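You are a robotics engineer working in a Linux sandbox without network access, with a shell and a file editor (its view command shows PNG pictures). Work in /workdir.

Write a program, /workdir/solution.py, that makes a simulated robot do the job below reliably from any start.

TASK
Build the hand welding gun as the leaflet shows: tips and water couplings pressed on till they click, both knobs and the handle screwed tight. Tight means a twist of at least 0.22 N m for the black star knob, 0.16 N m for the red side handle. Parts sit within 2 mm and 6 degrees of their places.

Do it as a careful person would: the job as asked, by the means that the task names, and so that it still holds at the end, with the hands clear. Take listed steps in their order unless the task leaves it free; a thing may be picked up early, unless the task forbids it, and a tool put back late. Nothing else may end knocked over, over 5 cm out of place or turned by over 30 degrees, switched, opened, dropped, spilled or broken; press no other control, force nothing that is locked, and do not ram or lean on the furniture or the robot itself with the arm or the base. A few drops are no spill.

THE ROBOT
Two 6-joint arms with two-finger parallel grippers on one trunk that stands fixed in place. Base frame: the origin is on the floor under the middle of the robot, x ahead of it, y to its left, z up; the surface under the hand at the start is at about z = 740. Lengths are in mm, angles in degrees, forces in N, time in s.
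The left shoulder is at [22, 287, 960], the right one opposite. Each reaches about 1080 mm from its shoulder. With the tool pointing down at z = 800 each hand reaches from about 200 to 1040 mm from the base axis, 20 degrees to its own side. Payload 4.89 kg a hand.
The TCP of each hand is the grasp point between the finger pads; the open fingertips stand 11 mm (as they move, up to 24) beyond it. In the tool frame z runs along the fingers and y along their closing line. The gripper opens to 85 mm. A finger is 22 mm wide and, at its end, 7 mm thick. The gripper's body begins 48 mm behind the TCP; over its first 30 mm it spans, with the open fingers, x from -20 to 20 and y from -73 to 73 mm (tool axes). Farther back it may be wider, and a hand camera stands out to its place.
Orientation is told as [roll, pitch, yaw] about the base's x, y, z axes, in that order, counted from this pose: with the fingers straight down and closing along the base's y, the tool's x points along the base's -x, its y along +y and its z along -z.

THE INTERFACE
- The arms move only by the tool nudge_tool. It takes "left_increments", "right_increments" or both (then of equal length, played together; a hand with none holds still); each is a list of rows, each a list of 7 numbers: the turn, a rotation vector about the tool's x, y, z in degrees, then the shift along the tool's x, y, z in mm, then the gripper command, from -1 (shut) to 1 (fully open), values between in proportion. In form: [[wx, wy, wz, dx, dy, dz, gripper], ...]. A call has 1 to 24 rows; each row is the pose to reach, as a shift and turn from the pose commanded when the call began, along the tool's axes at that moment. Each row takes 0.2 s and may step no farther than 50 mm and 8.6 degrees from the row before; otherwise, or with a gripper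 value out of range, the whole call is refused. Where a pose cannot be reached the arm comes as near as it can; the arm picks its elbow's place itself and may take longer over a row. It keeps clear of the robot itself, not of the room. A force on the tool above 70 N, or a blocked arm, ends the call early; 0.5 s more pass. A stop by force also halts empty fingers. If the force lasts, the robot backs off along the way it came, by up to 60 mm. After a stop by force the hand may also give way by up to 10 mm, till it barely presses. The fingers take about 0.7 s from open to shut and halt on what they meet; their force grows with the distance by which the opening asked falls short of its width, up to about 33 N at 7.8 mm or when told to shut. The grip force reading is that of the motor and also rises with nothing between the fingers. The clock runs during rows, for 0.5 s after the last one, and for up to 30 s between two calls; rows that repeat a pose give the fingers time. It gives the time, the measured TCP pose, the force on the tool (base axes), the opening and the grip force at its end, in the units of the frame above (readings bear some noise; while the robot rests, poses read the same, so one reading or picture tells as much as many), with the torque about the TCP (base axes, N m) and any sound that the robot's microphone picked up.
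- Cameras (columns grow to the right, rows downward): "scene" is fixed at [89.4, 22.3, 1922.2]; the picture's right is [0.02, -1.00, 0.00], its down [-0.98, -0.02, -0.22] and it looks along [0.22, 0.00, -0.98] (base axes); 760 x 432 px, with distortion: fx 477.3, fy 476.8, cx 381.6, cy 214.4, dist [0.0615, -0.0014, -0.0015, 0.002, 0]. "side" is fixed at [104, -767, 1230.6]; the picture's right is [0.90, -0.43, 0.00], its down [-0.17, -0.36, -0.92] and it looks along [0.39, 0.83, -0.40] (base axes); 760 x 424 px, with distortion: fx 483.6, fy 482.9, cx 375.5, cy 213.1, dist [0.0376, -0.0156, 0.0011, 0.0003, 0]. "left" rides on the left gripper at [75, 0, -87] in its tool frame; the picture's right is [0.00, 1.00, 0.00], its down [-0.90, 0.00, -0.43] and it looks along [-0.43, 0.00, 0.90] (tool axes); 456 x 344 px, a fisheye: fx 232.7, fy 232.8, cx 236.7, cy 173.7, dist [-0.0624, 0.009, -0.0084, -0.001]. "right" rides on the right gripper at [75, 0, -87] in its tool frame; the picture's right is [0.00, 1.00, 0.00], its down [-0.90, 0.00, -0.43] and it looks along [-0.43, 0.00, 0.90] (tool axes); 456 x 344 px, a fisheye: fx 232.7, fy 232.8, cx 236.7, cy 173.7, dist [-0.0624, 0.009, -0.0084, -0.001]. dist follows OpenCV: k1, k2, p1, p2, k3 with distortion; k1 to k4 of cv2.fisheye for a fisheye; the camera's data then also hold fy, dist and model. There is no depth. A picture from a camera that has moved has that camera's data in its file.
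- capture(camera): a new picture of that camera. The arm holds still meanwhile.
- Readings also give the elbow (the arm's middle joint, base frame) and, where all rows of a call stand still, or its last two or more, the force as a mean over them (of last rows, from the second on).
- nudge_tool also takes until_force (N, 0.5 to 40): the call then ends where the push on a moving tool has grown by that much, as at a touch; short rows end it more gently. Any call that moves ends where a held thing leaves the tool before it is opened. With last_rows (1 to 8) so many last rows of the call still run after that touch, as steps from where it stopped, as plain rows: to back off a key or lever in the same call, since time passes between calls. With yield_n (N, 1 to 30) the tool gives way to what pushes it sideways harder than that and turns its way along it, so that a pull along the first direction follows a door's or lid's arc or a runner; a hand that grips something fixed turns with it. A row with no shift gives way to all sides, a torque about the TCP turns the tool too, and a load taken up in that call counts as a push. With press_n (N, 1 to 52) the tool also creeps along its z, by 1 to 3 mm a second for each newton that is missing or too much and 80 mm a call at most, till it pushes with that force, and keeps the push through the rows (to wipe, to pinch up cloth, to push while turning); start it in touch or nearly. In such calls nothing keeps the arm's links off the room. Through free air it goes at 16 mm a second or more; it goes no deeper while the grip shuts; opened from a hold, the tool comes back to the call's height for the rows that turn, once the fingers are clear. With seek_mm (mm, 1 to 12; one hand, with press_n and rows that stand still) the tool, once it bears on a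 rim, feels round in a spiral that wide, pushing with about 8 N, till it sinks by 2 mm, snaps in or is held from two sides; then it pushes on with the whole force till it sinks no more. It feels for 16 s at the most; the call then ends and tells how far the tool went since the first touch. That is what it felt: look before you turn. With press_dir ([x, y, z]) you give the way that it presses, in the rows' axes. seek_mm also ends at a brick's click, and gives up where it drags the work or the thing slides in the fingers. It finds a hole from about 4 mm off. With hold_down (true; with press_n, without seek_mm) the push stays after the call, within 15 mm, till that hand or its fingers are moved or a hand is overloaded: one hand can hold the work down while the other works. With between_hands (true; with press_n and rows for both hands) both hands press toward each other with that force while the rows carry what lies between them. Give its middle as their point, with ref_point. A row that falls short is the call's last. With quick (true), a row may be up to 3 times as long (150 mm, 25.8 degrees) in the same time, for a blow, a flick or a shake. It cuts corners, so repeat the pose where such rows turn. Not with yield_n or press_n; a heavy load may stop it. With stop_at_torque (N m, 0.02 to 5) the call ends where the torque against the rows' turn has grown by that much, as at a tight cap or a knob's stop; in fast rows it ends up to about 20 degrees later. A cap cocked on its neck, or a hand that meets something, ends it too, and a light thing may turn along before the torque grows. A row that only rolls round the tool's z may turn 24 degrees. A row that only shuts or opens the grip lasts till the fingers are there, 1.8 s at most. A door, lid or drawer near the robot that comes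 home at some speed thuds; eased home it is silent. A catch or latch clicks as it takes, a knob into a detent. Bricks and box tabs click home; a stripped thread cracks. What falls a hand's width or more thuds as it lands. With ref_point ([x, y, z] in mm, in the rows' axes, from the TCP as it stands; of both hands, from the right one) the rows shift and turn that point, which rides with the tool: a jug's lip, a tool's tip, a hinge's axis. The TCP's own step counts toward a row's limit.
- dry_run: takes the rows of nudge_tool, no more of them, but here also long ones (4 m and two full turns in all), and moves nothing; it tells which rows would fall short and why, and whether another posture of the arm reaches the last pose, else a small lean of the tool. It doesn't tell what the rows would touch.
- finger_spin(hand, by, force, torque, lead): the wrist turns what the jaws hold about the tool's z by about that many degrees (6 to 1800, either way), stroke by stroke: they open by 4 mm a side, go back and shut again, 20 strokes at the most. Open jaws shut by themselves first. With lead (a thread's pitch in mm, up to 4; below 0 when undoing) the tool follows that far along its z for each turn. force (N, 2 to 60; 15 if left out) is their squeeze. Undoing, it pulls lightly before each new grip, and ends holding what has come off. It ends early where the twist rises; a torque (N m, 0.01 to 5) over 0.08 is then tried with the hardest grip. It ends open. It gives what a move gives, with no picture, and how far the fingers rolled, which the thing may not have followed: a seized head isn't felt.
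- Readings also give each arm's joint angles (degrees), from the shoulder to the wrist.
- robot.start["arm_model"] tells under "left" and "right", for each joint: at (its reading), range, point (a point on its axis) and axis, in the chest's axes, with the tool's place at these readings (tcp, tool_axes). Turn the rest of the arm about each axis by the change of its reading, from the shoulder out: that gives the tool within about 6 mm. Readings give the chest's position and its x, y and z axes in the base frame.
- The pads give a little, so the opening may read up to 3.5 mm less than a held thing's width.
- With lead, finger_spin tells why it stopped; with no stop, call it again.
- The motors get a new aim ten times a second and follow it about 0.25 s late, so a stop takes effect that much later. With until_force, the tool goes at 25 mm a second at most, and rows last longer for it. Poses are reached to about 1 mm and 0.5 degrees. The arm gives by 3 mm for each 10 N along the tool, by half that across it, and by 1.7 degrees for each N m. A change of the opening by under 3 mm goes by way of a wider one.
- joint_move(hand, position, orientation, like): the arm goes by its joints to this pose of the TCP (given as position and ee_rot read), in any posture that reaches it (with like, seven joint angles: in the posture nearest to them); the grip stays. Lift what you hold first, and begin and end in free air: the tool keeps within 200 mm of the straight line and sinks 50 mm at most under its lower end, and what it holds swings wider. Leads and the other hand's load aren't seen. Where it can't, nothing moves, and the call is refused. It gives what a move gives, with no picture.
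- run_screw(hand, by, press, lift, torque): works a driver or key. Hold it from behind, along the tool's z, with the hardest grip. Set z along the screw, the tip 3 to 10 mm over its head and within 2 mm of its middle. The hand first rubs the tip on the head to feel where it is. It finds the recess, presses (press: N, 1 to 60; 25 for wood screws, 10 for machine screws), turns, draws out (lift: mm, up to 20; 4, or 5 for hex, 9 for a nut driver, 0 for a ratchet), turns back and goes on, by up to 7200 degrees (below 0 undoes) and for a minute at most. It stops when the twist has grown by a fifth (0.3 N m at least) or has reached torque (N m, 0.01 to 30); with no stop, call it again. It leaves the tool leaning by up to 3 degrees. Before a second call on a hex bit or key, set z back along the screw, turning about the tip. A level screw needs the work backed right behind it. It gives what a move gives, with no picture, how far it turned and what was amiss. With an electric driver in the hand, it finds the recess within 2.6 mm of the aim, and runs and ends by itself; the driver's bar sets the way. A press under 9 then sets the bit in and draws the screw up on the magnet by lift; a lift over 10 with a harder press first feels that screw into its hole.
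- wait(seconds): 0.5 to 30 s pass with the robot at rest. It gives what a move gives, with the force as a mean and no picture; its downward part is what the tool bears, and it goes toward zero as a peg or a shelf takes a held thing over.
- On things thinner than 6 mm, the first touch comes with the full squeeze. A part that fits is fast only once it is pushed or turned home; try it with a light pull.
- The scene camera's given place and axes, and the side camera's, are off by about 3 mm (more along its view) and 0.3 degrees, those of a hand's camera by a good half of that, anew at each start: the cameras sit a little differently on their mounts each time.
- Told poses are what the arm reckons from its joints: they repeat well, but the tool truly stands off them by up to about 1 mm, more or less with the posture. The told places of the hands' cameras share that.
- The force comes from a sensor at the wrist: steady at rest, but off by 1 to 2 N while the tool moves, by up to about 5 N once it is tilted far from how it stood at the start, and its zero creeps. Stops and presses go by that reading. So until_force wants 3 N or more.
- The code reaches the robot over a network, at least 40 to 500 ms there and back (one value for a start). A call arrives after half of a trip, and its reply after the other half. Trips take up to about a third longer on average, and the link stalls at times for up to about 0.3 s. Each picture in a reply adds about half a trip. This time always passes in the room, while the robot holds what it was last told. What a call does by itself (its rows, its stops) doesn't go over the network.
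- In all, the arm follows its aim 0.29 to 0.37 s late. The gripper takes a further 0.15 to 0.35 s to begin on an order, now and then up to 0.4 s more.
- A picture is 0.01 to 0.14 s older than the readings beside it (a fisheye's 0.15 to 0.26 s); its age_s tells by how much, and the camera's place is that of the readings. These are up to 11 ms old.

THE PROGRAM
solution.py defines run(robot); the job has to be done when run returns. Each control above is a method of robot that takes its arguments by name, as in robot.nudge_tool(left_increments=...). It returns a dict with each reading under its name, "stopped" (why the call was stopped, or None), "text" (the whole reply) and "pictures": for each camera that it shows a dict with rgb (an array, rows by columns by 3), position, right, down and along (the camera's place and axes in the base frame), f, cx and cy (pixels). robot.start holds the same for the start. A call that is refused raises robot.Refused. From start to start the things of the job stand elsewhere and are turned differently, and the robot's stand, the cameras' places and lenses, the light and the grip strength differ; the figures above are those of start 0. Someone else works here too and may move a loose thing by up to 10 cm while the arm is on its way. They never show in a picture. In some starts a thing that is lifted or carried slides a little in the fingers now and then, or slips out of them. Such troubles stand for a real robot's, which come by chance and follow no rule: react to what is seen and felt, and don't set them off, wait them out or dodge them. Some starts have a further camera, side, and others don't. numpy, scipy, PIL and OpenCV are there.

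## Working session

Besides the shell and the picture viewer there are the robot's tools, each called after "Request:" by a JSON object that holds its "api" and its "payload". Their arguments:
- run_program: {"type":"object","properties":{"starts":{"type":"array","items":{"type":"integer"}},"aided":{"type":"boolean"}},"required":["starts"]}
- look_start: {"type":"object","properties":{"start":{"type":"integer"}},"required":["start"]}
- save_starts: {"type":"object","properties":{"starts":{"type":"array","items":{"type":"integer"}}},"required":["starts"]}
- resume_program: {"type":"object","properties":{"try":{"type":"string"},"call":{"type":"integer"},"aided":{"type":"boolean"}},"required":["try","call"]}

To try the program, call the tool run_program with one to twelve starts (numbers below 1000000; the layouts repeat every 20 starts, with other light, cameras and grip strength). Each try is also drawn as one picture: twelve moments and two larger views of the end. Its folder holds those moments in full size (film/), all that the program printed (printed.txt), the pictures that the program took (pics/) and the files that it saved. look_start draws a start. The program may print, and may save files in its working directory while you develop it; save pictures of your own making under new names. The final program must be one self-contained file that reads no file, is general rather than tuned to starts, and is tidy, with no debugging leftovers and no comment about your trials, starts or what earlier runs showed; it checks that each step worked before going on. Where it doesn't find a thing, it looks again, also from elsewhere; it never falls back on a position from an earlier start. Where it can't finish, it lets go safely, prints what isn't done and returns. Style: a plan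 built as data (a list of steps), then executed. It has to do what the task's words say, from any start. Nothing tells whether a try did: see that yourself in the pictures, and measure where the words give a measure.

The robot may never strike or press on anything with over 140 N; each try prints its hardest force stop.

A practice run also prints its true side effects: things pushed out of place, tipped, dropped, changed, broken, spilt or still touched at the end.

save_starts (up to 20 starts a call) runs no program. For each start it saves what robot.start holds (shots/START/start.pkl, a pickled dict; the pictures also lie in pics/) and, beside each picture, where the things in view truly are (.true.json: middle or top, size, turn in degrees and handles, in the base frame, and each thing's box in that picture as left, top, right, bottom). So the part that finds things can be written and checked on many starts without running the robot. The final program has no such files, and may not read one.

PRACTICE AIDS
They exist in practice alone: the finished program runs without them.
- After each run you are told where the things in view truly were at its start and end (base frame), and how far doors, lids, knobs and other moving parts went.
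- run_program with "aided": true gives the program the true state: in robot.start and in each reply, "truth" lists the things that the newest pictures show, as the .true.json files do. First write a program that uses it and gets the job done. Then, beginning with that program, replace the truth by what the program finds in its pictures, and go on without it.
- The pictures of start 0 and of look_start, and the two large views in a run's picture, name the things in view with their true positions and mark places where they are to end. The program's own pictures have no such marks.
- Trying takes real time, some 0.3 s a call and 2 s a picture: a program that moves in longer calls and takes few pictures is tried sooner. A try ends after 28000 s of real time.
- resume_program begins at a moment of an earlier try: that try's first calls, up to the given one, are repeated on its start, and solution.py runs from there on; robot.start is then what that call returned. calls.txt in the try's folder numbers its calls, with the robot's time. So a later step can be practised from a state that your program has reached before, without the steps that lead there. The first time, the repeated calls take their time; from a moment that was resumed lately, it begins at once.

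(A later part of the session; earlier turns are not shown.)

```bash
cd /workdir/src; cat g_plan.py h_scene.py dd_ground.py
```

```text
# ------------------------------------------------------------------ choosing how to hold a part

Hold = namedtuple("Hold", "cost frame width")               # frame: the tool in the part's frame
Berth = namedtuple("Berth", "cost part tool opening drop")  # a hand on a part that rests or sits somewhere
Way = namedtuple("Way", "cost arm hold take put")

ROOM = ((0.0, 8, 6), (0.7, 6, 4), (2.0, 4, 2), (5.0, 3, 1))     # cost, gap of each open finger, margin round the hand
CLEARANCE = 1.4                                                 # below the hand
STRAIGHT_DOWN = np.zeros(3)                                     # a run-up of nothing
STEEPEST = 68                                                   # lean of the fingers
BALL = 75 * unit(np.array([(x, y, z) for x, y, z in itertools.product((-1, 0, 1), (-1, 0, 1), (-1, 0)) if x or y or z]))


@functools.cache
def gripper_corners(opening):
    return np.array([corner for box in gripper_boxes(opening) for corner in itertools.product(box[:2], box[2:4], box[4:])])


@functools.cache
def hand_skin(opening):
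    """Points on the outside of the hand, in the tool's frame."""
    points = []
    for box in gripper_boxes(opening):
        spacing = 4 if box[5] > -20 else 8
        sides = [np.linspace(low, high, int((high - low) / spacing) + 2) for low, high in zip(box[::2], box[1::2])]
        grid = np.stack(np.meshgrid(*sides, indexing="ij"), -1)
        outside = np.ones(grid.shape[:3], bool)
        outside[1:-1, 1:-1, 1:-1] = False
        points.append(grid[outside])
    return np.vstack(points)


@functools.cache
def closing_skin(width, opening):
    """The same for all the room that the fingers sweep between two openings."""
    fingers = hand_skin(width)
    return np.vstack([hand_skin(opening), fingers[fingers[:, 2] > -15]])


@functools.cache
def holds_of(kind, dragging=False):
    holds, attitudes = [], [like for rest in kind.rests for like in kind.alike(rest)[:6]]
    for rank, grip in enumerate(kind.grips + dragging * kind.ends):
        for pitch, flip, offset, depth in itertools.product(
                range(-180, 180, 15), (0, 180)[:1 + (kind.period == 360)], (0, 3, -3, 6, -6, 8, -8), grip.depths):
            frame = (step((*grip.point, *grip.turned)) @ hand_at((0, 0, 0), flip, pitch)
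                     @ pose((offset, 0, depth - reach_of_fingers(grip.width))))
            if any(lean_of(like @ frame) < STEEPEST for like in attitudes):
                skin = apply(frame, closing_skin(grip.width + 5, min(grip.width + 16, FULLY_OPEN)))
                if kind.shape.distance(skin[np.linalg.norm(skin - kind.middle, axis=1) < kind.radius + 45]).min() > 0.5:
                    holds.append(Hold(0.5 * min(rank, 2) + (depth < grip.depths[0]) + offset ** 2 / 24, frame, grip.width))
    return holds


def least_costs(holds, frames, drop=0.0):
    """What each hold costs at the least on a part in one of some poses, for its lean; endless if the bench is in the way."""
    tools = np.array(frames)[:, None] @ np.array([hold.frame for hold in holds])
    corners = np.array([gripper_corners(hold.width) for hold in holds])
    lowest = np.einsum("fhj,hcj->fhc", tools[..., 2, :3], corners).min(-1) + tools[..., 2, 3]
    return np.where(lowest + drop < TABLE + CLEARANCE, np.inf, lean_cost(tools)).min(0)


def lean_cost(tools):
    lean = lean_of(tools)
    return np.where(lean < STEEPEST, 1.5 * (lean / 15) ** 1.3, np.inf)


def cost_of(option):
    return option.cost if option else np.inf


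def is_like(posture, other):
    """Whether a posture is next to another, or near it and yet more strained."""
    return np.linalg.norm(posture.wrist[-1] - other.wrist[-1]) < (60 if posture.strain > other.strain > 1 else 15)


class Planner:
    """Finds ways for the arms to take a part and put it somewhere, among some obstacles."""

    def __init__(self, obstacles, arm_costs, barred, tried):
        self.ground, self.arm_costs = Ground(obstacles), arm_costs
        self.roofs = Ground([thing for thing in obstacles if thing.is_mounted()])
        self.barred, self.tried = barred, tried
        self.takes = {}

    def options(self, arm, hold, frames, twist):
        """The poses of a part at which an arm could hold it so, the handiest first."""
        options = []
        for part in frames:
            tool = part @ hold.frame
            posture = lean_of(tool) < STEEPEST and arm.solve(tool)
            if posture and not any(other is arm and is_like(posture, bad) for other, bad in self.barred):
                cost = lean_cost(tool) + abs(posture.twist - twist) / 400 + posture.strain
                options.append((cost + 2 * sum(is_near(tool, other, 10, 25) for other in self.tried), part, tool, posture))
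        return sorted(options, key=lambda option: option[0])

    def berth(self, arm, hold, frames, twist, run_up=None, drop=0.0):
        """The cheapest of several like poses of a part, or None; it may be let go up to drop above its pose."""
        best = None
        for cost, part, tool, posture in self.options(arm, hold, frames, twist):
            if cost >= cost_of(best):
                break
            lowest = apply(tool, gripper_corners(hold.width))[:, 2].min()
            if lowest + drop < TABLE + CLEARANCE or self.ground.headroom((posture.wrist[:, None] + BALL).reshape(-1, 3), 15) < 0:
                continue
            line_of_sight = apply(tool, np.linspace(CAMERA, (0, 0, 15), 25))
            cost += 2 * (run_up is None and self.ground.headroom(line_of_sight, 1) < 0)
            for extra, gap, margin in ROOM:
                opening = min(hold.width + 2 * gap, FULLY_OPEN)
                points = apply(tool, closing_skin(hold.width, opening))
                if run_up is not None and run_up.any():
                    points = np.vstack([points, apply(tool, hand_skin(hold.width)) + run_up])
                short = max(CLEARANCE - self.ground.headroom(points, margin), 0)
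                if short <= drop and cost + extra + 3 * short ** 0.5 < cost_of(best):
                    best = Berth(cost + extra + 3 * short ** 0.5, part, tool, opening, short)
                if short == 0:
                    break
        return best

    def take(self, arm, hold, thing):
        """The berth from which an arm can take a thing with a hold, or None."""
        key = (arm, hold.frame.tobytes(), thing)
        if key not in self.takes:
            present = arm.solve(arm.aim)
            self.takes[key] = self.berth(arm, hold, thing.kind.alike(thing.frame), present.twist if present else 0)
        return self.takes[key]

    def way(self, thing, goals=None, run_up=STRAIGHT_DOWN, drop=0.0, holds=None, limit=np.inf, lifting=True):
        """The cheapest way to bring a thing to one of some poses (or just to take it), or None."""
        if lifting and self.roofs.overlap(thing):
            return None
        holds, best = holds_of(thing.kind) if holds is None else holds, None
        bounds = least_costs(holds, thing.kind.alike(thing.frame)[:6]) + [hold.cost for hold in holds]
        if goals:
            bounds += least_costs(holds, goals[:6], drop)
        for bound, hold in sorted(zip(bounds, holds), key=lambda pair: pair[0]):
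            for arm, arm_cost in self.arm_costs.items():
                take = bound + arm_cost < limit and self.take(arm, hold, thing)
                put = take and goals and self.berth(arm, hold, goals, arm.solve(take.tool).twist, run_up, drop)
                if take and (put or not goals):
                    cost = arm_cost + hold.cost + take.cost + (put.cost if goals else 0)
                    if cost < limit:
                        best, limit = Way(cost, arm, hold, take, put), cost
        return best


def is_near(first, second, distance, angle):
    return (np.linalg.norm(first[:3, 3] - second[:3, 3]) < distance
            and np.linalg.norm(turn_of(inverse(first) @ second)) < angle)


# ------------------------------------------------------------------ knowing the bench

SURVEY_HEIGHT = TABLE + 300
SURVEY_LINES = {"left": (750, 500, 250), "right": (0, -250, -500)}
# Where a camera is calibrated from: the hand's yaw and pitch, and its offset from a landmark's middle.
CALIBRATION = ((0, 0, 0, 10), (80, 10, 0, -25), (120, -10, 0, 55), (-40, 20, 25, 10), (-80, 0, 0, 75), (-120, 10, 0, -45))


class Scene:
    """The two arms, and what is known of the things on the bench."""

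    def __init__(self, robot):
        self.arms = [Arm(robot, side) for side in ("left", "right")]
        self.active = None          # the arm that is out over the bench
        self.jig, self.fixed, self.loose, self.mounted = None, [], [], []
        self.load = None            # the thing in the active hand, with its pose in the tool's frame
        self.bench = {}

    def things(self, without=None):
        built = [Thing(kind, self.jig.frame @ seat) for kind, seat in self.mounted]
        return [thing for thing in [self.jig, *self.fixed, *built, *self.loose] if thing not in (None, without)]

    def use(self, arm):
        """Makes room for an arm by parking the other."""
        if arm is not self.active:
            self.park()
            self.active = arm
        if arm.jig is not None:
            self.jig.frame = arm.jig

    def park(self):
        if self.active:
            self.travel(self.active, hand_at((80, np.sign(self.active.base[1]) * 770, SURVEY_HEIGHT)), FULLY_OPEN)
            self.active = None

    def outline(self, arm, opening=None):
        """Points on the hand and its load, in the tool's frame."""
        points = [hand_skin(round(width)) for width in {arm.opening, opening or arm.opening}]
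        if self.load:
            points.append(apply(self.load.frame, self.load.kind.skin))
        return np.vstack(points)

    def raised(self, arm, tool, opening=None, room=10.0, margin=6):
        """A tool pose, lifted until the hand and its load have room below them."""
        short = room - Ground(self.things()).headroom(apply(tool, self.outline(arm, opening)), margin)
        return shifted(tool, max(short, 0) * UP)

    def travel(self, arm, target, opening=None):
        """Takes a hand to target: up, over whatever stands in the way, and down. A load is kept low."""
        self.use(arm)
        ground, outline = Ground(self.things()), self.outline(arm, opening)
        path, probes = [arm.aim] + arm.way_to(target), [arm.aim] + arm.way_to(target, stride=15, twist=4)
        far = not is_near(arm.aim, pose((*target[:2, 3], arm.aim[2, 3]), arm.aim[:3, :3]), 30, 1)
        needs = []
        for tool in probes:
            points, floor = apply(tool, outline), TABLE + far * (48 + lean_of(tool) if self.load else 100)
            needs.append(tool[2, 3] + max(12 - ground.headroom(points, 15), floor - points[:, 2].min()))
        rows_apart = np.abs(np.arange(len(path))[:, None] - np.linspace(0, len(path) - 1, len(probes)))
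        levels = (needs - (25 if self.load else 0) * np.maximum(rows_apart - 1.5, 0)).max(1)
        crossing = [shifted(tool, max(level - tool[2, 3], 0) * UP) for tool, level in zip(path, levels)]
        arm.play(arm.way_to(crossing[0], stride=25) + crossing[1:] + arm.way_to(target, crossing[-1], 25) + [target],
                 opening)
        if not is_near(arm.tool, target, 4, 3):
            raise Trouble("the hand did not get to its place")

    def views_from(self, arm, tools):
        views = []
        for tool in tools:
            if arm.solve(tool):
                with contextlib.suppress(Trouble):
                    self.travel(arm, tool, FULLY_OPEN)
                views.append(arm.look())
        return views

    def sweep(self, arm, distances):
        """Pictures of an arm's half of the bench from high up."""
        lines = enumerate(SURVEY_LINES[arm.side])
        return self.views_from(arm, [hand_at((x, y, SURVEY_HEIGHT)) for k, y in lines for x in distances[::(-1) ** k]])

    def calibrate(self, arm, landmark):
        """Finds how a hand's camera truly sits, from views of one thing; gives that thing's pose, or None."""
        tools = [hand_at((*landmark.middle[:2] + (x, y), TABLE + 150) + turn((0, 0, yaw)) @ (15 + 3 * pitch, 0, 0), yaw, pitch)
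                 for yaw, pitch, x, y in CALIBRATION]
        tools = [tool for tool in tools if arm.solve(tool)]
        if len(tools) < 4:
            return None
        views = self.views_from(arm, tools)
        numbers, support = adjust(
            landmark.kind.shape, views, lambda view, n: inverse(view.told @ step(n[:6])) @ landmark.frame @ step(n[6:]),
            (2, 2, 2, 0.2, 0.2, 0.2, 5, 5, 1, 0, 0, 3), 12)
        log("calibrated", arm.side, landmark.kind.name, numbers, support)
        if support < 0.5:
            return None
        arm.mount = step(numbers[:6])
        return landmark.frame @ step(numbers[6:])

    def workspace(self):
        """Two corners of the stretch of bench that the parts lie on."""
        corners = apply(self.jig.frame, [(-700, -295, 0), (640, 295, 0)])[:, :2]
        return corners.min(0), corners.max(0)

    def survey(self, parts):
        """Finds the jig, calibrates the cameras on it, and finds the parts and whatever stands about."""
        self.active = self.arms[1]
        views = []
        for distances in ((330, 500, 670), (415, 585, 755)):
            views += [view for arm in self.arms for view in self.sweep(arm, distances)]
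            self.bench = {arm.side: bench_colour([view for view in views if view.side == arm.side]) for arm in self.arms}
            self.jig = next(iter(find(views, self.bench, (200, -600), (1000, 800), [JIG], [])), None)
            if self.jig:
                break
        else:
            raise Trouble("the jig is nowhere to be seen")
        far = self.jig.frame[0, 3] + 170
        views += [view for arm in self.arms[::-1] for view in self.sweep(arm, (min(far, 830),) if far > 720 else ())]
        self.take_stock(views, [LEAFLET, RACK])
        for arm in self.arms[::-1]:
            arm.jig = self.calibrate(arm, self.jig)
            if arm.jig is None:
                any(self.calibrate(arm, thing) is not None for thing in self.fixed if thing.kind is RACK)
        if all(arm.jig is None for arm in self.arms):
            raise Trouble("the jig cannot be measured")
        self.use(self.active)
        for view in views:
            view.remount(next(arm.mount for arm in self.arms if arm.side == view.side))
        self.take_stock(views, [LEAFLET, RACK, TRAY, *parts])
        for thing in self.fixed[1:] + self.loose:
            log("found", thing.kind.name, thing.middle, yaw_of(thing.frame), thing.frame[2, 2], thing.merit)

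    def take_stock(self, views, kinds):
        backdrop = Thing(BACKDROP, self.jig.frame)
        found = find(views, self.bench, *self.workspace(), kinds, [self.jig, backdrop])
        self.fixed = [backdrop] + [thing for thing in found if not thing.kind.grips]
        self.loose = [thing for thing in found if thing.kind.grips]

    def views_around(self, point):
        """Pictures of one spot from three sides, by whichever arm reaches it best."""
        tools = [hand_at((*point[:2], TABLE + 170), yaw) for yaw in (-110, 0, 110)]
        arm = max(self.arms, key=lambda arm: sum(bool(arm.solve(tool)) for tool in tools) + (arm is self.active) / 2)
        self.use(arm)
        return self.views_from(arm, [self.raised(arm, tool, FULLY_OPEN, 15, 15) for tool in tools])

    def search(self, kind, near=None):
        """Looks for a part near a point, and then all over the bench."""
        low, high = self.workspace()
        found = []
        if near is not None:
            found = find(self.views_around(near), self.bench, np.maximum(near[:2] - 230, low),
                         np.minimum(near[:2] + 230, high), [kind], self.things(), least=0.1)
        if not found:
            distances = np.linspace(low[0] + 100, min(high[0] - 130, 830), 4)
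            views = [view for arm in self.arms for view in self.sweep(arm, distances)]
            found = find(views, self.bench, low, high, [kind], self.things())
        if not found:
            raise Trouble(f"the {kind.name} is nowhere to be seen")
        log("refound", kind.name, found[0].middle, found[0].frame[:3, 2], found[0].merit)
        self.loose += found
        return found[0]

    def check_on(self, thing, view):
        """Brings a loose thing's pose, and its neighbours', up to date from a close view; tells if it is there."""
        others, middle = self.things(thing), thing.middle[:2]
        seen = find([view], self.bench, middle - 130, middle + 130, [thing.kind], others, [thing])
        log("close look", thing.kind.name, [(t.middle - thing.middle, t.frame[:3, 2], yaw_of(t.frame), t.merit) for t in seen])
        if not seen or (seen[0].merit < 0.12 and np.linalg.norm(seen[0].middle - thing.middle) > 8):
            return False
        thing.frame = seen[0].frame
        for other in self.loose:
            if other is not thing and np.linalg.norm(other.middle[:2] - middle) < other.kind.radius + 60:
                frame, support = refit(other, [view], self.things(other), 2)
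                if support > 0.5:
                    other.frame = frame
        return True


# ------------------------------------------------------------------ obstacles

class Ground:
    """The height of whatever stands on the bench, on a millimetre grid."""

    ORIGIN, SIZE = np.array([-100, -1100]), np.array([1700, 2400])

    def __init__(self, things):
        self.grown = {0: np.full(self.SIZE, TABLE, np.float32)}
        for thing in things:
            self.add(thing)

    def _under(self, thing):
        origin, heights, _ = thing.kind.shape.relief(thing.frame)
        x, y = np.clip(origin - self.ORIGIN, 0, self.SIZE - heights.shape)
        return self.grown[0][x:x + heights.shape[0], y:y + heights.shape[1]], heights

    def add(self, thing):
        window, heights = self._under(thing)
        np.maximum(window, heights, out=window, casting="unsafe")

    def overlap(self, thing):
        """The share of a thing's place that something else takes up."""
        window, heights = self._under(thing)
        return np.mean(window[heights > 0] > TABLE)

    def headroom(self, points, margin):
        """How far some points could sink before one meets an obstacle, widened by margin."""
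        if margin not in self.grown:
            disc = cv2.getStructuringElement(cv2.MORPH_ELLIPSE, (2 * margin + 1,) * 2)
            self.grown[margin] = cv2.dilate(self.grown[0], disc)
        x, y = np.clip(points[:, :2] + 0.5 - self.ORIGIN, 0, self.SIZE - 1).astype(int).T
        return float((points[:, 2] - self.grown[margin][x, y]).min())
```

```bash
cd /workdir/src; cat i_work.py y_steps.py z_main.py
```

```text
# ------------------------------------------------------------------ taking parts and moving them about

DETOUR = 9.0        # what it is worth, in the planner's costs, to avoid setting a part down on the way
DROP = 5.0          # how far above the bench a part may be let go


class Handler(Scene):
    def __init__(self, robot, plan):
        super().__init__(robot)
        self.plan = plan
        self.barred = []            # arms, each with a posture that it cannot take
        self.tried = []             # tool poses at which taking a part has failed
        self.width = 0.0            # opening of the fingers on the load
        self.lost = None            # the kind of a part that has to be looked for, and where

    def planner(self, obstacles, arms=None):
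        costs = {arm: float(arm is not self.active) for arm in (self.arms if arms is None else arms)}
        return Planner(obstacles, costs, self.barred, self.tried)

    def lookout(self, arm, tool):
        """From where a hand looks at the part that it is going to take."""
        back = self.raised(arm, tool @ pose((0, 0, -50)), FULLY_OPEN, 15, 15)
        return shifted(back, max(0, -100 * back[2, 0]) * UP)

    def checked(self, choose):
        """The best way that choose gives and the robot confirms as within its reach."""
        for _ in range(20):
            way = choose()
            if way is None:
                break
            self.use(way.arm)
            courses = ([self.lookout(way.arm, way.take.tool), way.take.tool], [shifted(way.put.tool, 70 * UP), way.put.tool])
            blocked = [course[-1] for course in courses if not way.arm.would_reach(course)]
            if not blocked:
                return way
            log("out of reach", way.arm.side, [tool[:3, 3] for tool in blocked], [lean_of(tool) for tool in blocked])
            self.barred += [(way.arm, way.arm.solve(tool)) for tool in blocked]
        raise Trouble("no way to take hold")

    def lose(self, kind, near, how):
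        self.lost = (kind, near)
        raise Trouble(f"the {kind.name} {how}")

    def look_over(self, thing, choose):
        """Brings a hand over a part and finds it exactly; choose(arms) plans the way to take it."""
        for _ in range(4):
            way = self.checked(lambda: choose(self.arms))
            arm, expected = way.arm, thing.middle
            log("way", thing.kind.name, arm.side, way.cost, way.hold.cost, way.take.cost, way.put.cost, lean_of(way.take.tool), way.take.opening)
            self.tried.append(way.take.tool)
            self.travel(arm, self.lookout(arm, way.take.tool), FULLY_OPEN)
            if not self.check_on(thing, arm.look()):
                self.loose.remove(thing)
                self.lose(thing.kind, thing.middle, "is not where it was")
            self.tried.pop()
            if np.linalg.norm(thing.middle - expected) < 8 and choose([arm]):
                break
        return self.checked(lambda: choose([arm]))

    def grasp(self, thing, choose):
        way = self.look_over(thing, choose)
        arm = way.arm
        self.tried.append(way.take.tool)
        self.travel(arm, self.raised(arm, way.take.tool, way.take.opening), way.take.opening)
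        if arm.feel(way.take.tool, 4) > 2:
            raise Trouble(f"the fingers met something beside the {thing.kind.name}")
        frame, support = refit(thing, [arm.look()], self.things(thing), 2)
        log("between", frame[:3, 3] - thing.frame[:3, 3], support)
        if 0 < support < 0.16 or (support > 0.4 and not is_near(frame, thing.frame, 4, 12)):
            raise Trouble(f"the {thing.kind.name} is not between the fingers")
        arm.grip(0)
        self.loose.remove(thing)
        if abs(arm.opening - way.hold.width) > 3.5:
            arm.grip(way.take.opening)
            self.lose(thing.kind, thing.middle, "was missed by the fingers")
        self.tried.pop()
        held, planned = inverse(arm.tool) @ way.take.part, inverse(way.hold.frame)
        self.load = Thing(thing.kind, pose((held[0, 3], planned[1, 3], held[2, 3]), planned[:3, :3]))
        self.load.merit, self.width = support, arm.opening
        return way

    def take(self, thing, choose):
        way = self.grasp(thing, choose)
        log("held", self.load.kind.name, self.load.frame[:3].ravel().round(4).tolist())
        way.arm.move(shifted(way.arm.aim, 25 * UP), stride=8)
        self.check_load(way.arm, way.arm.look())
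        return way

    def has_slipped(self, arm):
        return abs(arm.opening - self.width) > 4

    def gauge(self, arm, view):
        """Measures how the load sits in the fingers, as it may have slid down; tells how well the view bears that out."""
        if self.has_slipped(arm):
            raise Trouble(f"the {self.load.kind.name} has left the fingers")
        kind, guess = self.load.kind, arm.tool @ self.load.frame
        about = flat(*apply(arm.tool, (0, 0, reach_of_fingers(self.width) - 6)), bearing(arm.tool[:3, 1]) - 90)
        firm, support = fit(kind.shape, guess, [view], (1, 1, 0, 0, 0, 0.7), 3, about)
        slid, better = max((fit(kind.shape, shifted(guess, -down * UP), [view], (0.5, 1, 3, 0, 5 * (kind.radius > 30), 1), 7, about)
                            for down in (0, 6)), key=lambda result: result[1])
        log("gauge", six(about, guess, firm), round(support, 2), six(about, guess, slid), round(better, 2))
        self.load.frame = inverse(arm.tool) @ (slid if better > max(support + 0.15, 0.5) else firm if support > 0.4 else guess)
        return max(support, better)

    def check_load(self, arm, view):
        kind = self.load.kind
        if self.gauge(arm, view) < min(0.25, self.load.merit / 2):
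            raise Trouble(f"the {kind.name} has turned in the fingers")
        if kind is TIP and self.load.middle[2] > reach_of_fingers(self.width):
            raise Trouble("the tip hangs from the very fingertips")

    def let_go(self, arm, opening):
        """Opens the fingers, lifts the hand clear and looks back."""
        self.load = None
        arm.grip(opening)
        arm.move(shifted(arm.aim, 55 * UP), stride=14)
        return arm.look()

    def leave(self, arm, thing, berth):
        """Lets go of a part that rests on the bench."""
        view = self.let_go(arm, berth.opening)
        thing.frame = thing.kind.settled(berth.part)
        self.loose.append(thing)
        self.check_on(thing, view)

    def set_down(self, arm, thing, berth):
        self.travel(arm, self.raised(arm, berth.part @ inverse(self.load.frame)))
        self.gauge(arm, arm.look())
        tool = berth.part @ inverse(self.load.frame)
        arm.move(self.raised(arm, tool, room=6, margin=1), stride=10)
        arm.feel(shifted(tool, -6 * UP), 3.5)
        self.leave(arm, thing, berth)

    def free_spots(self, thing):
        """Places on the bench with room all round, now and when the gun is built; the handiest first."""
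        gun = [Thing(task.kind, self.jig.frame @ task.seat) for task in self.plan]
        ground, radius = Ground(self.things(thing) + gun), thing.kind.radius
        disc = np.array([(*p, 0.0) for share in (0.2, 0.4, 0.6, 0.8, 1) for p in arc(0, 0, share, count=round(30 * share))])
        grid = [(x, y, 0) for x in range(-520, 521, 40) for y in range(-220, 121, 34) if y > max(radius, 80) - 265]
        spots = [np.array([*spot[:2], TABLE]) for spot in apply(self.jig.frame, grid)]
        spots = [spot for spot in spots if ground.headroom(spot + disc * (radius + 22), 15) >= 0]
        return sorted(spots, key=lambda spot: np.linalg.norm(spot - thing.middle) + sum(
            2 * max(0, abs(np.linalg.norm((spot - arm.base)[:2]) - 590) - 210) for arm in self.arms))

    def restage(self, thing, goals):
        """Takes a part and sets it down in one of some poses."""
        way = self.take(thing, lambda arms: self.planner(self.things(thing), arms).way(thing, goals, drop=DROP))
        self.set_down(way.arm, thing, way.put)

    def tidy_away(self, thing, away_from=None):
        """Moves a part to a free place, as near to upright as one grip allows; tells whether it could."""
        kind, planner = thing.kind, self.planner(self.things(thing))
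        spots = [spot for spot in self.free_spots(thing)
                 if away_from is None or np.linalg.norm(spot - away_from.middle) > away_from.kind.radius + 160]
        righting = [hold for hold in holds_of(kind) if 40 < lean_of(hold.frame) < 65]
        for landing, spot in itertools.product(kind.landings, spots[:4] + spots[4:25:5]):
            goals = kind.poses_at(spot, landing)
            if kind.rest_of(landing) and planner.way(thing, goals, drop=DROP):
                goals = [goal for goal in goals if planner.way(Thing(kind, kind.settled(goal)), holds=righting)]
            if goals and planner.way(thing, goals, drop=DROP):
                self.restage(thing, goals)
                return True
        return False

    def drag_clear(self, thing):
        """Slides a part to where the fingers can get at it and nothing hangs over it."""
        planner, options = self.planner(self.things(thing)), []
        walls = Ground([other for other in self.things(thing) if not other.is_mounted()])

        def choose(shift, arms):
            return self.planner(self.things(thing), arms).way(
                thing, [shifted(thing.frame, shift)], -shift / 2, holds=holds_of(thing.kind, True), lifting=False)

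        for distance, yaw in itertools.product((30, 55, 80), range(0, 360, 30)):
            shift = turn(yaw * UP) @ (distance, 0, 0)
            swept = apply(thing.frame, thing.kind.skin) + np.linspace(0.2, 1, 8)[:, None, None] * shift
            if walls.headroom(swept.reshape(-1, 3), 3) > -1:
                onward = planner.way(Thing(thing.kind, shifted(thing.frame, shift)), limit=DETOUR)
                way = onward and choose(shift, self.arms)
                if way:
                    options.append((way.cost + onward.cost + distance / 50, shift))
        if not options:
            self.loose.remove(thing)
            self.lose(thing.kind, thing.middle, "cannot be gripped where it lies")
        _, shift = min(options, key=lambda option: option[0])
        log("dragging", shift)
        way = self.grasp(thing, functools.partial(choose, shift))
        way.arm.move(shifted(way.arm.aim, shift), stride=6)
        self.leave(way.arm, thing, way.put)

    def free_up(self, thing):
        """Moves a part that is hard to get at, or else a neighbour that keeps the fingers off it."""
        if self.tidy_away(thing):
            return
        way = self.planner([other for other in self.things() if other not in self.loose]).way(thing)
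        if way:
            hand = apply(way.take.tool, hand_skin(way.take.opening))
            gaps = {other: other.kind.shape.distance(apply(inverse(other.frame), hand)).min()
                    for other in self.loose if other is not thing}
            if any(gaps[other] < 10 and self.tidy_away(other, thing) for other in sorted(gaps, key=gaps.get)):
                return
        self.drag_clear(thing)

    def empty_hand(self):
        """Gets the hand clear, and sets down what it still holds."""
        arm = self.active
        if arm is None:
            return
        if self.load and self.has_slipped(arm):
            self.lost, self.load = (self.load.kind, arm.position), None
            arm.grip(self.width + 6)
        arm.move(self.raised(arm, arm.aim, room=25, margin=2), stride=12)
        if self.load:
            thing = Thing(self.load.kind, arm.tool @ self.load.frame)
            planner, hold = self.planner(self.things()), Hold(0, inverse(self.load.frame), round(self.width, 1))
            berths = (planner.berth(arm, hold, thing.kind.poses_at(spot, thing.frame), 0, STRAIGHT_DOWN, 3 * DROP)
                      for spot in self.free_spots(thing))
            berth = next(filter(None, berths), None)
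            if berth is None:
                raise Trouble(f"there is no place to put the {thing.kind.name} down")
            self.set_down(arm, thing, berth)


# ------------------------------------------------------------------ mounting parts

RUN_UP = 15.0       # how far before its seat a tip is lined up
PITCH = 1.25        # of the threads


def run_up_to(seat, kind):
    """Where a part's straight way to its seat begins, if it does not simply come down."""
    return RUN_UP * seat[:3, 2] if kind is TIP else STRAIGHT_DOWN


class Fitter(Handler):
    def way_to_seat(self, thing, task, arms=None, limit=np.inf, planner=None):
        seat = self.jig.frame @ task.seat
        planner = planner or self.fitting_planner(thing, arms)
        holds = [hold for hold in holds_of(task.kind)
                 if task.means != "screw" or (lean_of(hold.frame) < 1 and abs(hold.frame[0, 3]) < 1)]
        return planner.way(thing, task.kind.alike(seat), run_up_to(seat, task.kind), task.slide, holds, limit)

    def fitting_planner(self, thing, arms=None):
        return self.planner(self.things(thing), [arm for arm in arms or self.arms if arm.jig is not None])

    def detour(self, thing, task, limit):
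        """The poses in which to set a thing down first, if mounting it that way costs less than limit."""
        kind, planner, fitter = thing.kind, self.planner(self.things(thing)), self.fitting_planner(thing)
        best, spots = None, self.free_spots(thing)[:24]
        for (rank, landing), (count, spot) in itertools.product(enumerate(kind.landings), enumerate(spots)):
            toppled = kind.rest_of(landing) > 0
            if toppled and (best or limit < np.inf):
                break
            extra, goals = DETOUR + rank + count / 4, kind.poses_at(spot, landing, range(0, 360, 30))
            if extra < limit and planner.way(thing, goals, drop=DROP, limit=limit - extra):
                oriented = kind.period_at(kind.settled(landing)) == 360
                onward = [cost_of(self.way_to_seat(Thing(kind, kind.settled(goal)), task, planner=fitter,
                                                   limit=DETOUR * (3 if toppled else 1)))
                          for goal in (goals if oriented else goals[:1])]
                if oriented:
                    goals = [goal for goal, cost in zip(goals, onward) if cost < min(onward) + 1.5]
                cost = extra + min(onward) + cost_of(goals and planner.way(thing, goals, drop=DROP))
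                if cost < limit:
                    best, limit = goals, cost
        return best

    def make_handy(self, thing, task):
        """Moves or turns a part on the bench until it can be taken straight to its seat."""
        for _ in range(6):
            direct = cost_of(self.way_to_seat(thing, task))
            goals = direct > DETOUR + 2 and self.detour(thing, task, direct)
            if direct > DETOUR + 2: log("detour", direct, bool(goals))
            if goals:
                self.restage(thing, goals)
            elif direct == np.inf:
                self.free_up(thing)
            else:
                return

    def uncover(self, task, taken):
        """Moves away the parts that the next one would shut in."""
        part = Thing(task.kind, self.jig.frame @ task.seat)
        for thing in list(self.loose):
            if thing is not taken and np.linalg.norm(thing.middle - part.middle) < task.kind.radius + thing.kind.radius + 50:
                now, later = (cost_of(self.planner(self.things(thing) + extra).way(thing)) for extra in ([], [part]))
                if later > now + 4:
                    log("uncovering", thing.kind.name)
                    self.tidy_away(thing)

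    def line_up(self, arm, seat):
        """Brings the load just above its seat; gives the tool's pose for the seat, as measured from there."""
        run_up = run_up_to(seat, self.load.kind)
        self.travel(arm, self.raised(arm, shifted(seat, run_up) @ inverse(self.load.frame), room=7, margin=4))
        view = arm.look()
        self.check_load(arm, view)
        blockers = [(kind.shape, self.jig.frame @ place) for kind, place in self.mounted]
        blockers.append((self.load.kind.shape, arm.tool @ self.load.frame))
        jig, support = fit(JIG.shape, arm.jig, [view], (1, 1, 0, 0, 0, 0), 3, pose(seat[:3, 3]), blockers)
        log("jig", jig[:3, 3] - arm.jig[:3, 3], support)
        if support > 0.5:
            seat = jig @ inverse(arm.jig) @ seat
        tool = seat @ inverse(self.load.frame)
        arm.move(self.raised(arm, shifted(tool, run_up), room=6, margin=4), stride=10)
        return tool

    def lay(self, arm, berth, task):
        """Lowers the load over its studs or into its hole, feeling round for them if it catches."""
        for allowance in (2, 3, 3.5):
            tool = shifted(self.line_up(arm, berth.part), berth.drop * UP)
            arm.feel(shifted(tool, -2.5 * UP))
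            log("landed", arm.position - tool[:3, 3])
            for _ in range(2):
                if arm.position[2] - tool[2, 3] > 2:
                    arm.press(-UP, 8, seek_mm=4)
                    log("sought", arm.position - tool[:3, 3])
            if arm.position[2] - tool[2, 3] < allowance:
                return self.centre(arm, shifted(tool, (arm.position[2] - tool[2, 3]) * UP))
        raise Trouble(f"the {task.kind.name} does not go down to its seat")

    def centre(self, arm, tool):
        """Brings a seated load to the middle of its play."""
        skin = apply(self.load.frame, self.load.kind.skin)
        for _ in range(4):
            log("centring", np.abs(apply(arm.tool, skin) - apply(tool, skin))[:, :2].max())
            if np.abs(apply(arm.tool, skin) - apply(tool, skin))[:, :2].max() > 0.6:
                arm.play([tool] * 2)

    def screw(self, arm, berth, task):
        """Sets the load on its thread and turns it until it is tight."""
        tool = self.line_up(arm, berth.part)
        arm.feel(shifted(tool, -2.5 * UP))
        log("landed", arm.position - tool[:3, 3])
        if arm.position[2] - tool[2, 3] > 9:
            arm.press(-UP, 6, seek_mm=3)
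            log("sought", arm.position - tool[:3, 3])
        if arm.position[2] - tool[2, 3] > 9:
            raise Trouble(f"the {task.kind.name} does not find its thread")
        rolled = 0.0
        for _ in range(5):
            rolled += arm.spin(by=1800, force=20, torque=1.6 * task.twist, lead=PITCH)
            log("spun", rolled, arm.position - tool[:3, 3])
            if arm.stopped and "torque asked for" in arm.stopped:
                if rolled > 500:
                    return
                break
        for _ in range(4):
            arm.spin(by=-1800, force=20, lead=-PITCH)
            if not self.has_slipped(arm):
                break
        arm.grip(0)
        raise Trouble(f"the {task.kind.name} does not run down its thread")

    def click(self, arm, berth, task):
        """Pushes the load on until it is heard to snap in."""
        inward, tool = -berth.part[:3, 2], self.line_up(arm, berth.part)
        before = shifted(tool, -RUN_UP * inward)
        if task.kind is TIP and arm.feel(before, 4) > 2:
            raise Trouble("the tip met something on its way down")
        arm.feel(shifted(tool, 2 * inward))
        log("landed", arm.position - tool[:3, 3])
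        if (tool[:3, 3] - arm.position) @ inward > 8:
            arm.press(inward, 8, seek_mm=3)
            log("sought", arm.position - tool[:3, 3])
        for force in (12, 17, 23, 30):
            if not arm.heard("snap", "click") and -2 < (tool[:3, 3] - arm.position) @ inward < (9 if force < 20 else 4):
                arm.press(inward, force, rows=2)
                log("pressed", force, arm.position - tool[:3, 3], arm.heard("snap", "click"))
        if arm.heard("snap", "click"):
            return
        if (tool[:3, 3] - arm.position) @ inward > 2 or not self.is_seated(Thing(task.kind, berth.part), [arm.look()]):
            arm.move(shifted(arm.aim, (before[:3, 3] - arm.position) @ inward * inward), stride=5)
            raise Trouble(f"the {task.kind.name} does not snap in")
        self.push_home(arm, berth, task)

    def push_home(self, arm, berth, task):
        """Finishes with the shut fingers a part that is well on its way in, but slides in the grip."""
        inward, self.load = -berth.part[:3, 2], None
        fingers = apply(arm.aim, hand_skin(0)[hand_skin(0)[:, 2] > reach_of_fingers(0) - 10])
        end = apply(berth.part, 2 * task.kind.middle)
        start = shifted(arm.aim, -(((fingers - end) @ inward).max() + 4) * inward)
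        arm.grip(berth.opening)
        arm.move(start, stride=8)
        arm.grip(0)
        arm.feel(shifted(start, 9 * inward))
        for force in (20, 30, 40):
            if not arm.heard("snap", "click"):
                arm.press(inward, force, rows=2)
                log("pushed", force, arm.position - start[:3, 3], arm.heard("snap", "click"))
        arm.move(start, stride=4)

    def is_seated(self, part, views):
        turns = range(0, part.kind.period, 20) if part.kind is KNOB else (0,)
        fits = [refit(Thing(part.kind, part.frame @ flat(0, 0, 0, yaw)), views, self.things(), 2) for yaw in turns]
        frame, support = max(fits, key=lambda result: result[1])
        log("placed", frame[:3, 3] - part.frame[:3, 3], yaw_of(frame @ inverse(part.frame)), support)
        return support > 0.22 and np.linalg.norm(frame[:3, 3] - part.frame[:3, 3]) < 4

    def mount(self, task):
        """One try at a step of the plan."""
        spares = [thing for thing in self.loose if thing.kind is task.kind] or [self.search(task.kind)]
        thing = min(spares, key=lambda spare: cost_of(self.way_to_seat(spare, task)))
        self.uncover(task, thing)
        self.make_handy(thing, task)
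        way = self.take(thing, functools.partial(self.way_to_seat, thing, task))
        arm, part = way.arm, Thing(task.kind, way.put.part)
        getattr(self, task.means)(arm, way.put, task)
        view = self.let_go(arm, max(way.put.opening, arm.opening))
        seat = inverse(self.jig.frame) @ part.frame
        if not self.is_seated(part, [view]) and not self.is_seated(part, self.views_around(part.middle)):
            self.lose(task.kind, part.middle, "is not on its seat")
        self.mounted.append((task.kind, seat))

    def carry_out(self, task):
        """Does a step of the plan; after a mishap it tidies up and tries again."""
        trouble = None
        for _ in range(10):
            try:
                if trouble:
                    self.empty_hand()
                if self.lost:
                    lost, self.lost = self.lost, None
                    self.search(*lost)
                return self.mount(task)
            except Trouble as latest:
                log("TROUBLE", latest)
                trouble = latest
        raise trouble


# ------------------------------------------------------------------ the plan

# seat: the part's pose in the gun's frame; means: how it is made fast; twist: for screws, in N m;
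# slide: how far it may be left to slide home by itself when the fingers cannot follow it.
Step = namedtuple("Step", "name kind seat means twist slide", defaults=("lay", 0.0, 0.0))
SIDEWAYS = step((0, 0, 0, 0, 90, 0))

PLAN = [
    Step("bush on the pivot", BUSH, flat(*PIVOT, DECK), slide=10),
    Step("long arm on the bush", LONG_ARM, flat(*PIVOT, 41.3)),
    Step("short arm on its two studs", SHORT_ARM, flat(*STUD_THREADED, 41)),
    Step("air cylinder between post and long arm", CYLINDER, flat(-83, -65, 45.5, 90)),
    Step("clevis pin through the rear lug", PIN, flat(*POST, 45), slide=9),
    Step("clevis pin through the rod's eye", PIN, flat(*ARM_EYE, 45), slide=9),
    Step("shunt on its two studs", SHUNT, flat(41, -28.5, 57.3)),
    Step("collar on the long arm's stud", COLLAR, flat(*STUD_ARM, 71.5), slide=3),
    Step("collar on the bus bar's stud", COLLAR, flat(*STUD_BUS, 71.5), slide=3),
    Step("spacer on the pivot", SPACER, flat(*PIVOT, 57.3), slide=10),
    Step("spacer on the plain stud", SPACER, flat(*STUD_PLAIN, 57.3), slide=10),
    Step("spacer on the threaded stud", SPACER, flat(*STUD_THREADED, 57.3), slide=10),
    Step("side plate on the spacers", PLATE, flat(0, -55, 83.5)),
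    Step("knob on the pivot", KNOB, flat(*PIVOT, 88), "screw", 0.22),
    Step("knob on the threaded stud", KNOB, flat(*STUD_THREADED, 88), "screw", 0.22),
    Step("tip on the long arm", TIP, flat(STUB_X, -SHOULDER, 49.4, -90) @ SIDEWAYS, "click"),
    Step("tip on the short arm", TIP, flat(STUB_X, STUD_THREADED[1] + SHOULDER, 49.4, 90) @ SIDEWAYS, "click"),
    Step("side handle", HANDLE, flat(*STUD_HANDLE, 82), "screw", 0.16),
    Step("red coupling", RED_COUPLING, flat(*SOCKET_RED, 81.5), "click"),
    Step("blue coupling", BLUE_COUPLING, flat(*SOCKET_BLUE, 81.5), "click"),
]


def run(robot):
    fitter, done = Fitter(robot, PLAN), 0
    try:
        fitter.survey([task.kind for task in PLAN])
        for task in PLAN:
            log("==", task.name)
            fitter.carry_out(task)
            done += 1
    except Trouble as trouble:
        print(f"Stopped: {trouble}. Not done: " + "; ".join(task.name for task in PLAN[done:]))
        with contextlib.suppress(Trouble):
            fitter.empty_hand()
    else:
        print("The gun is built.")
    with contextlib.suppress(Trouble):
        fitter.park()
```

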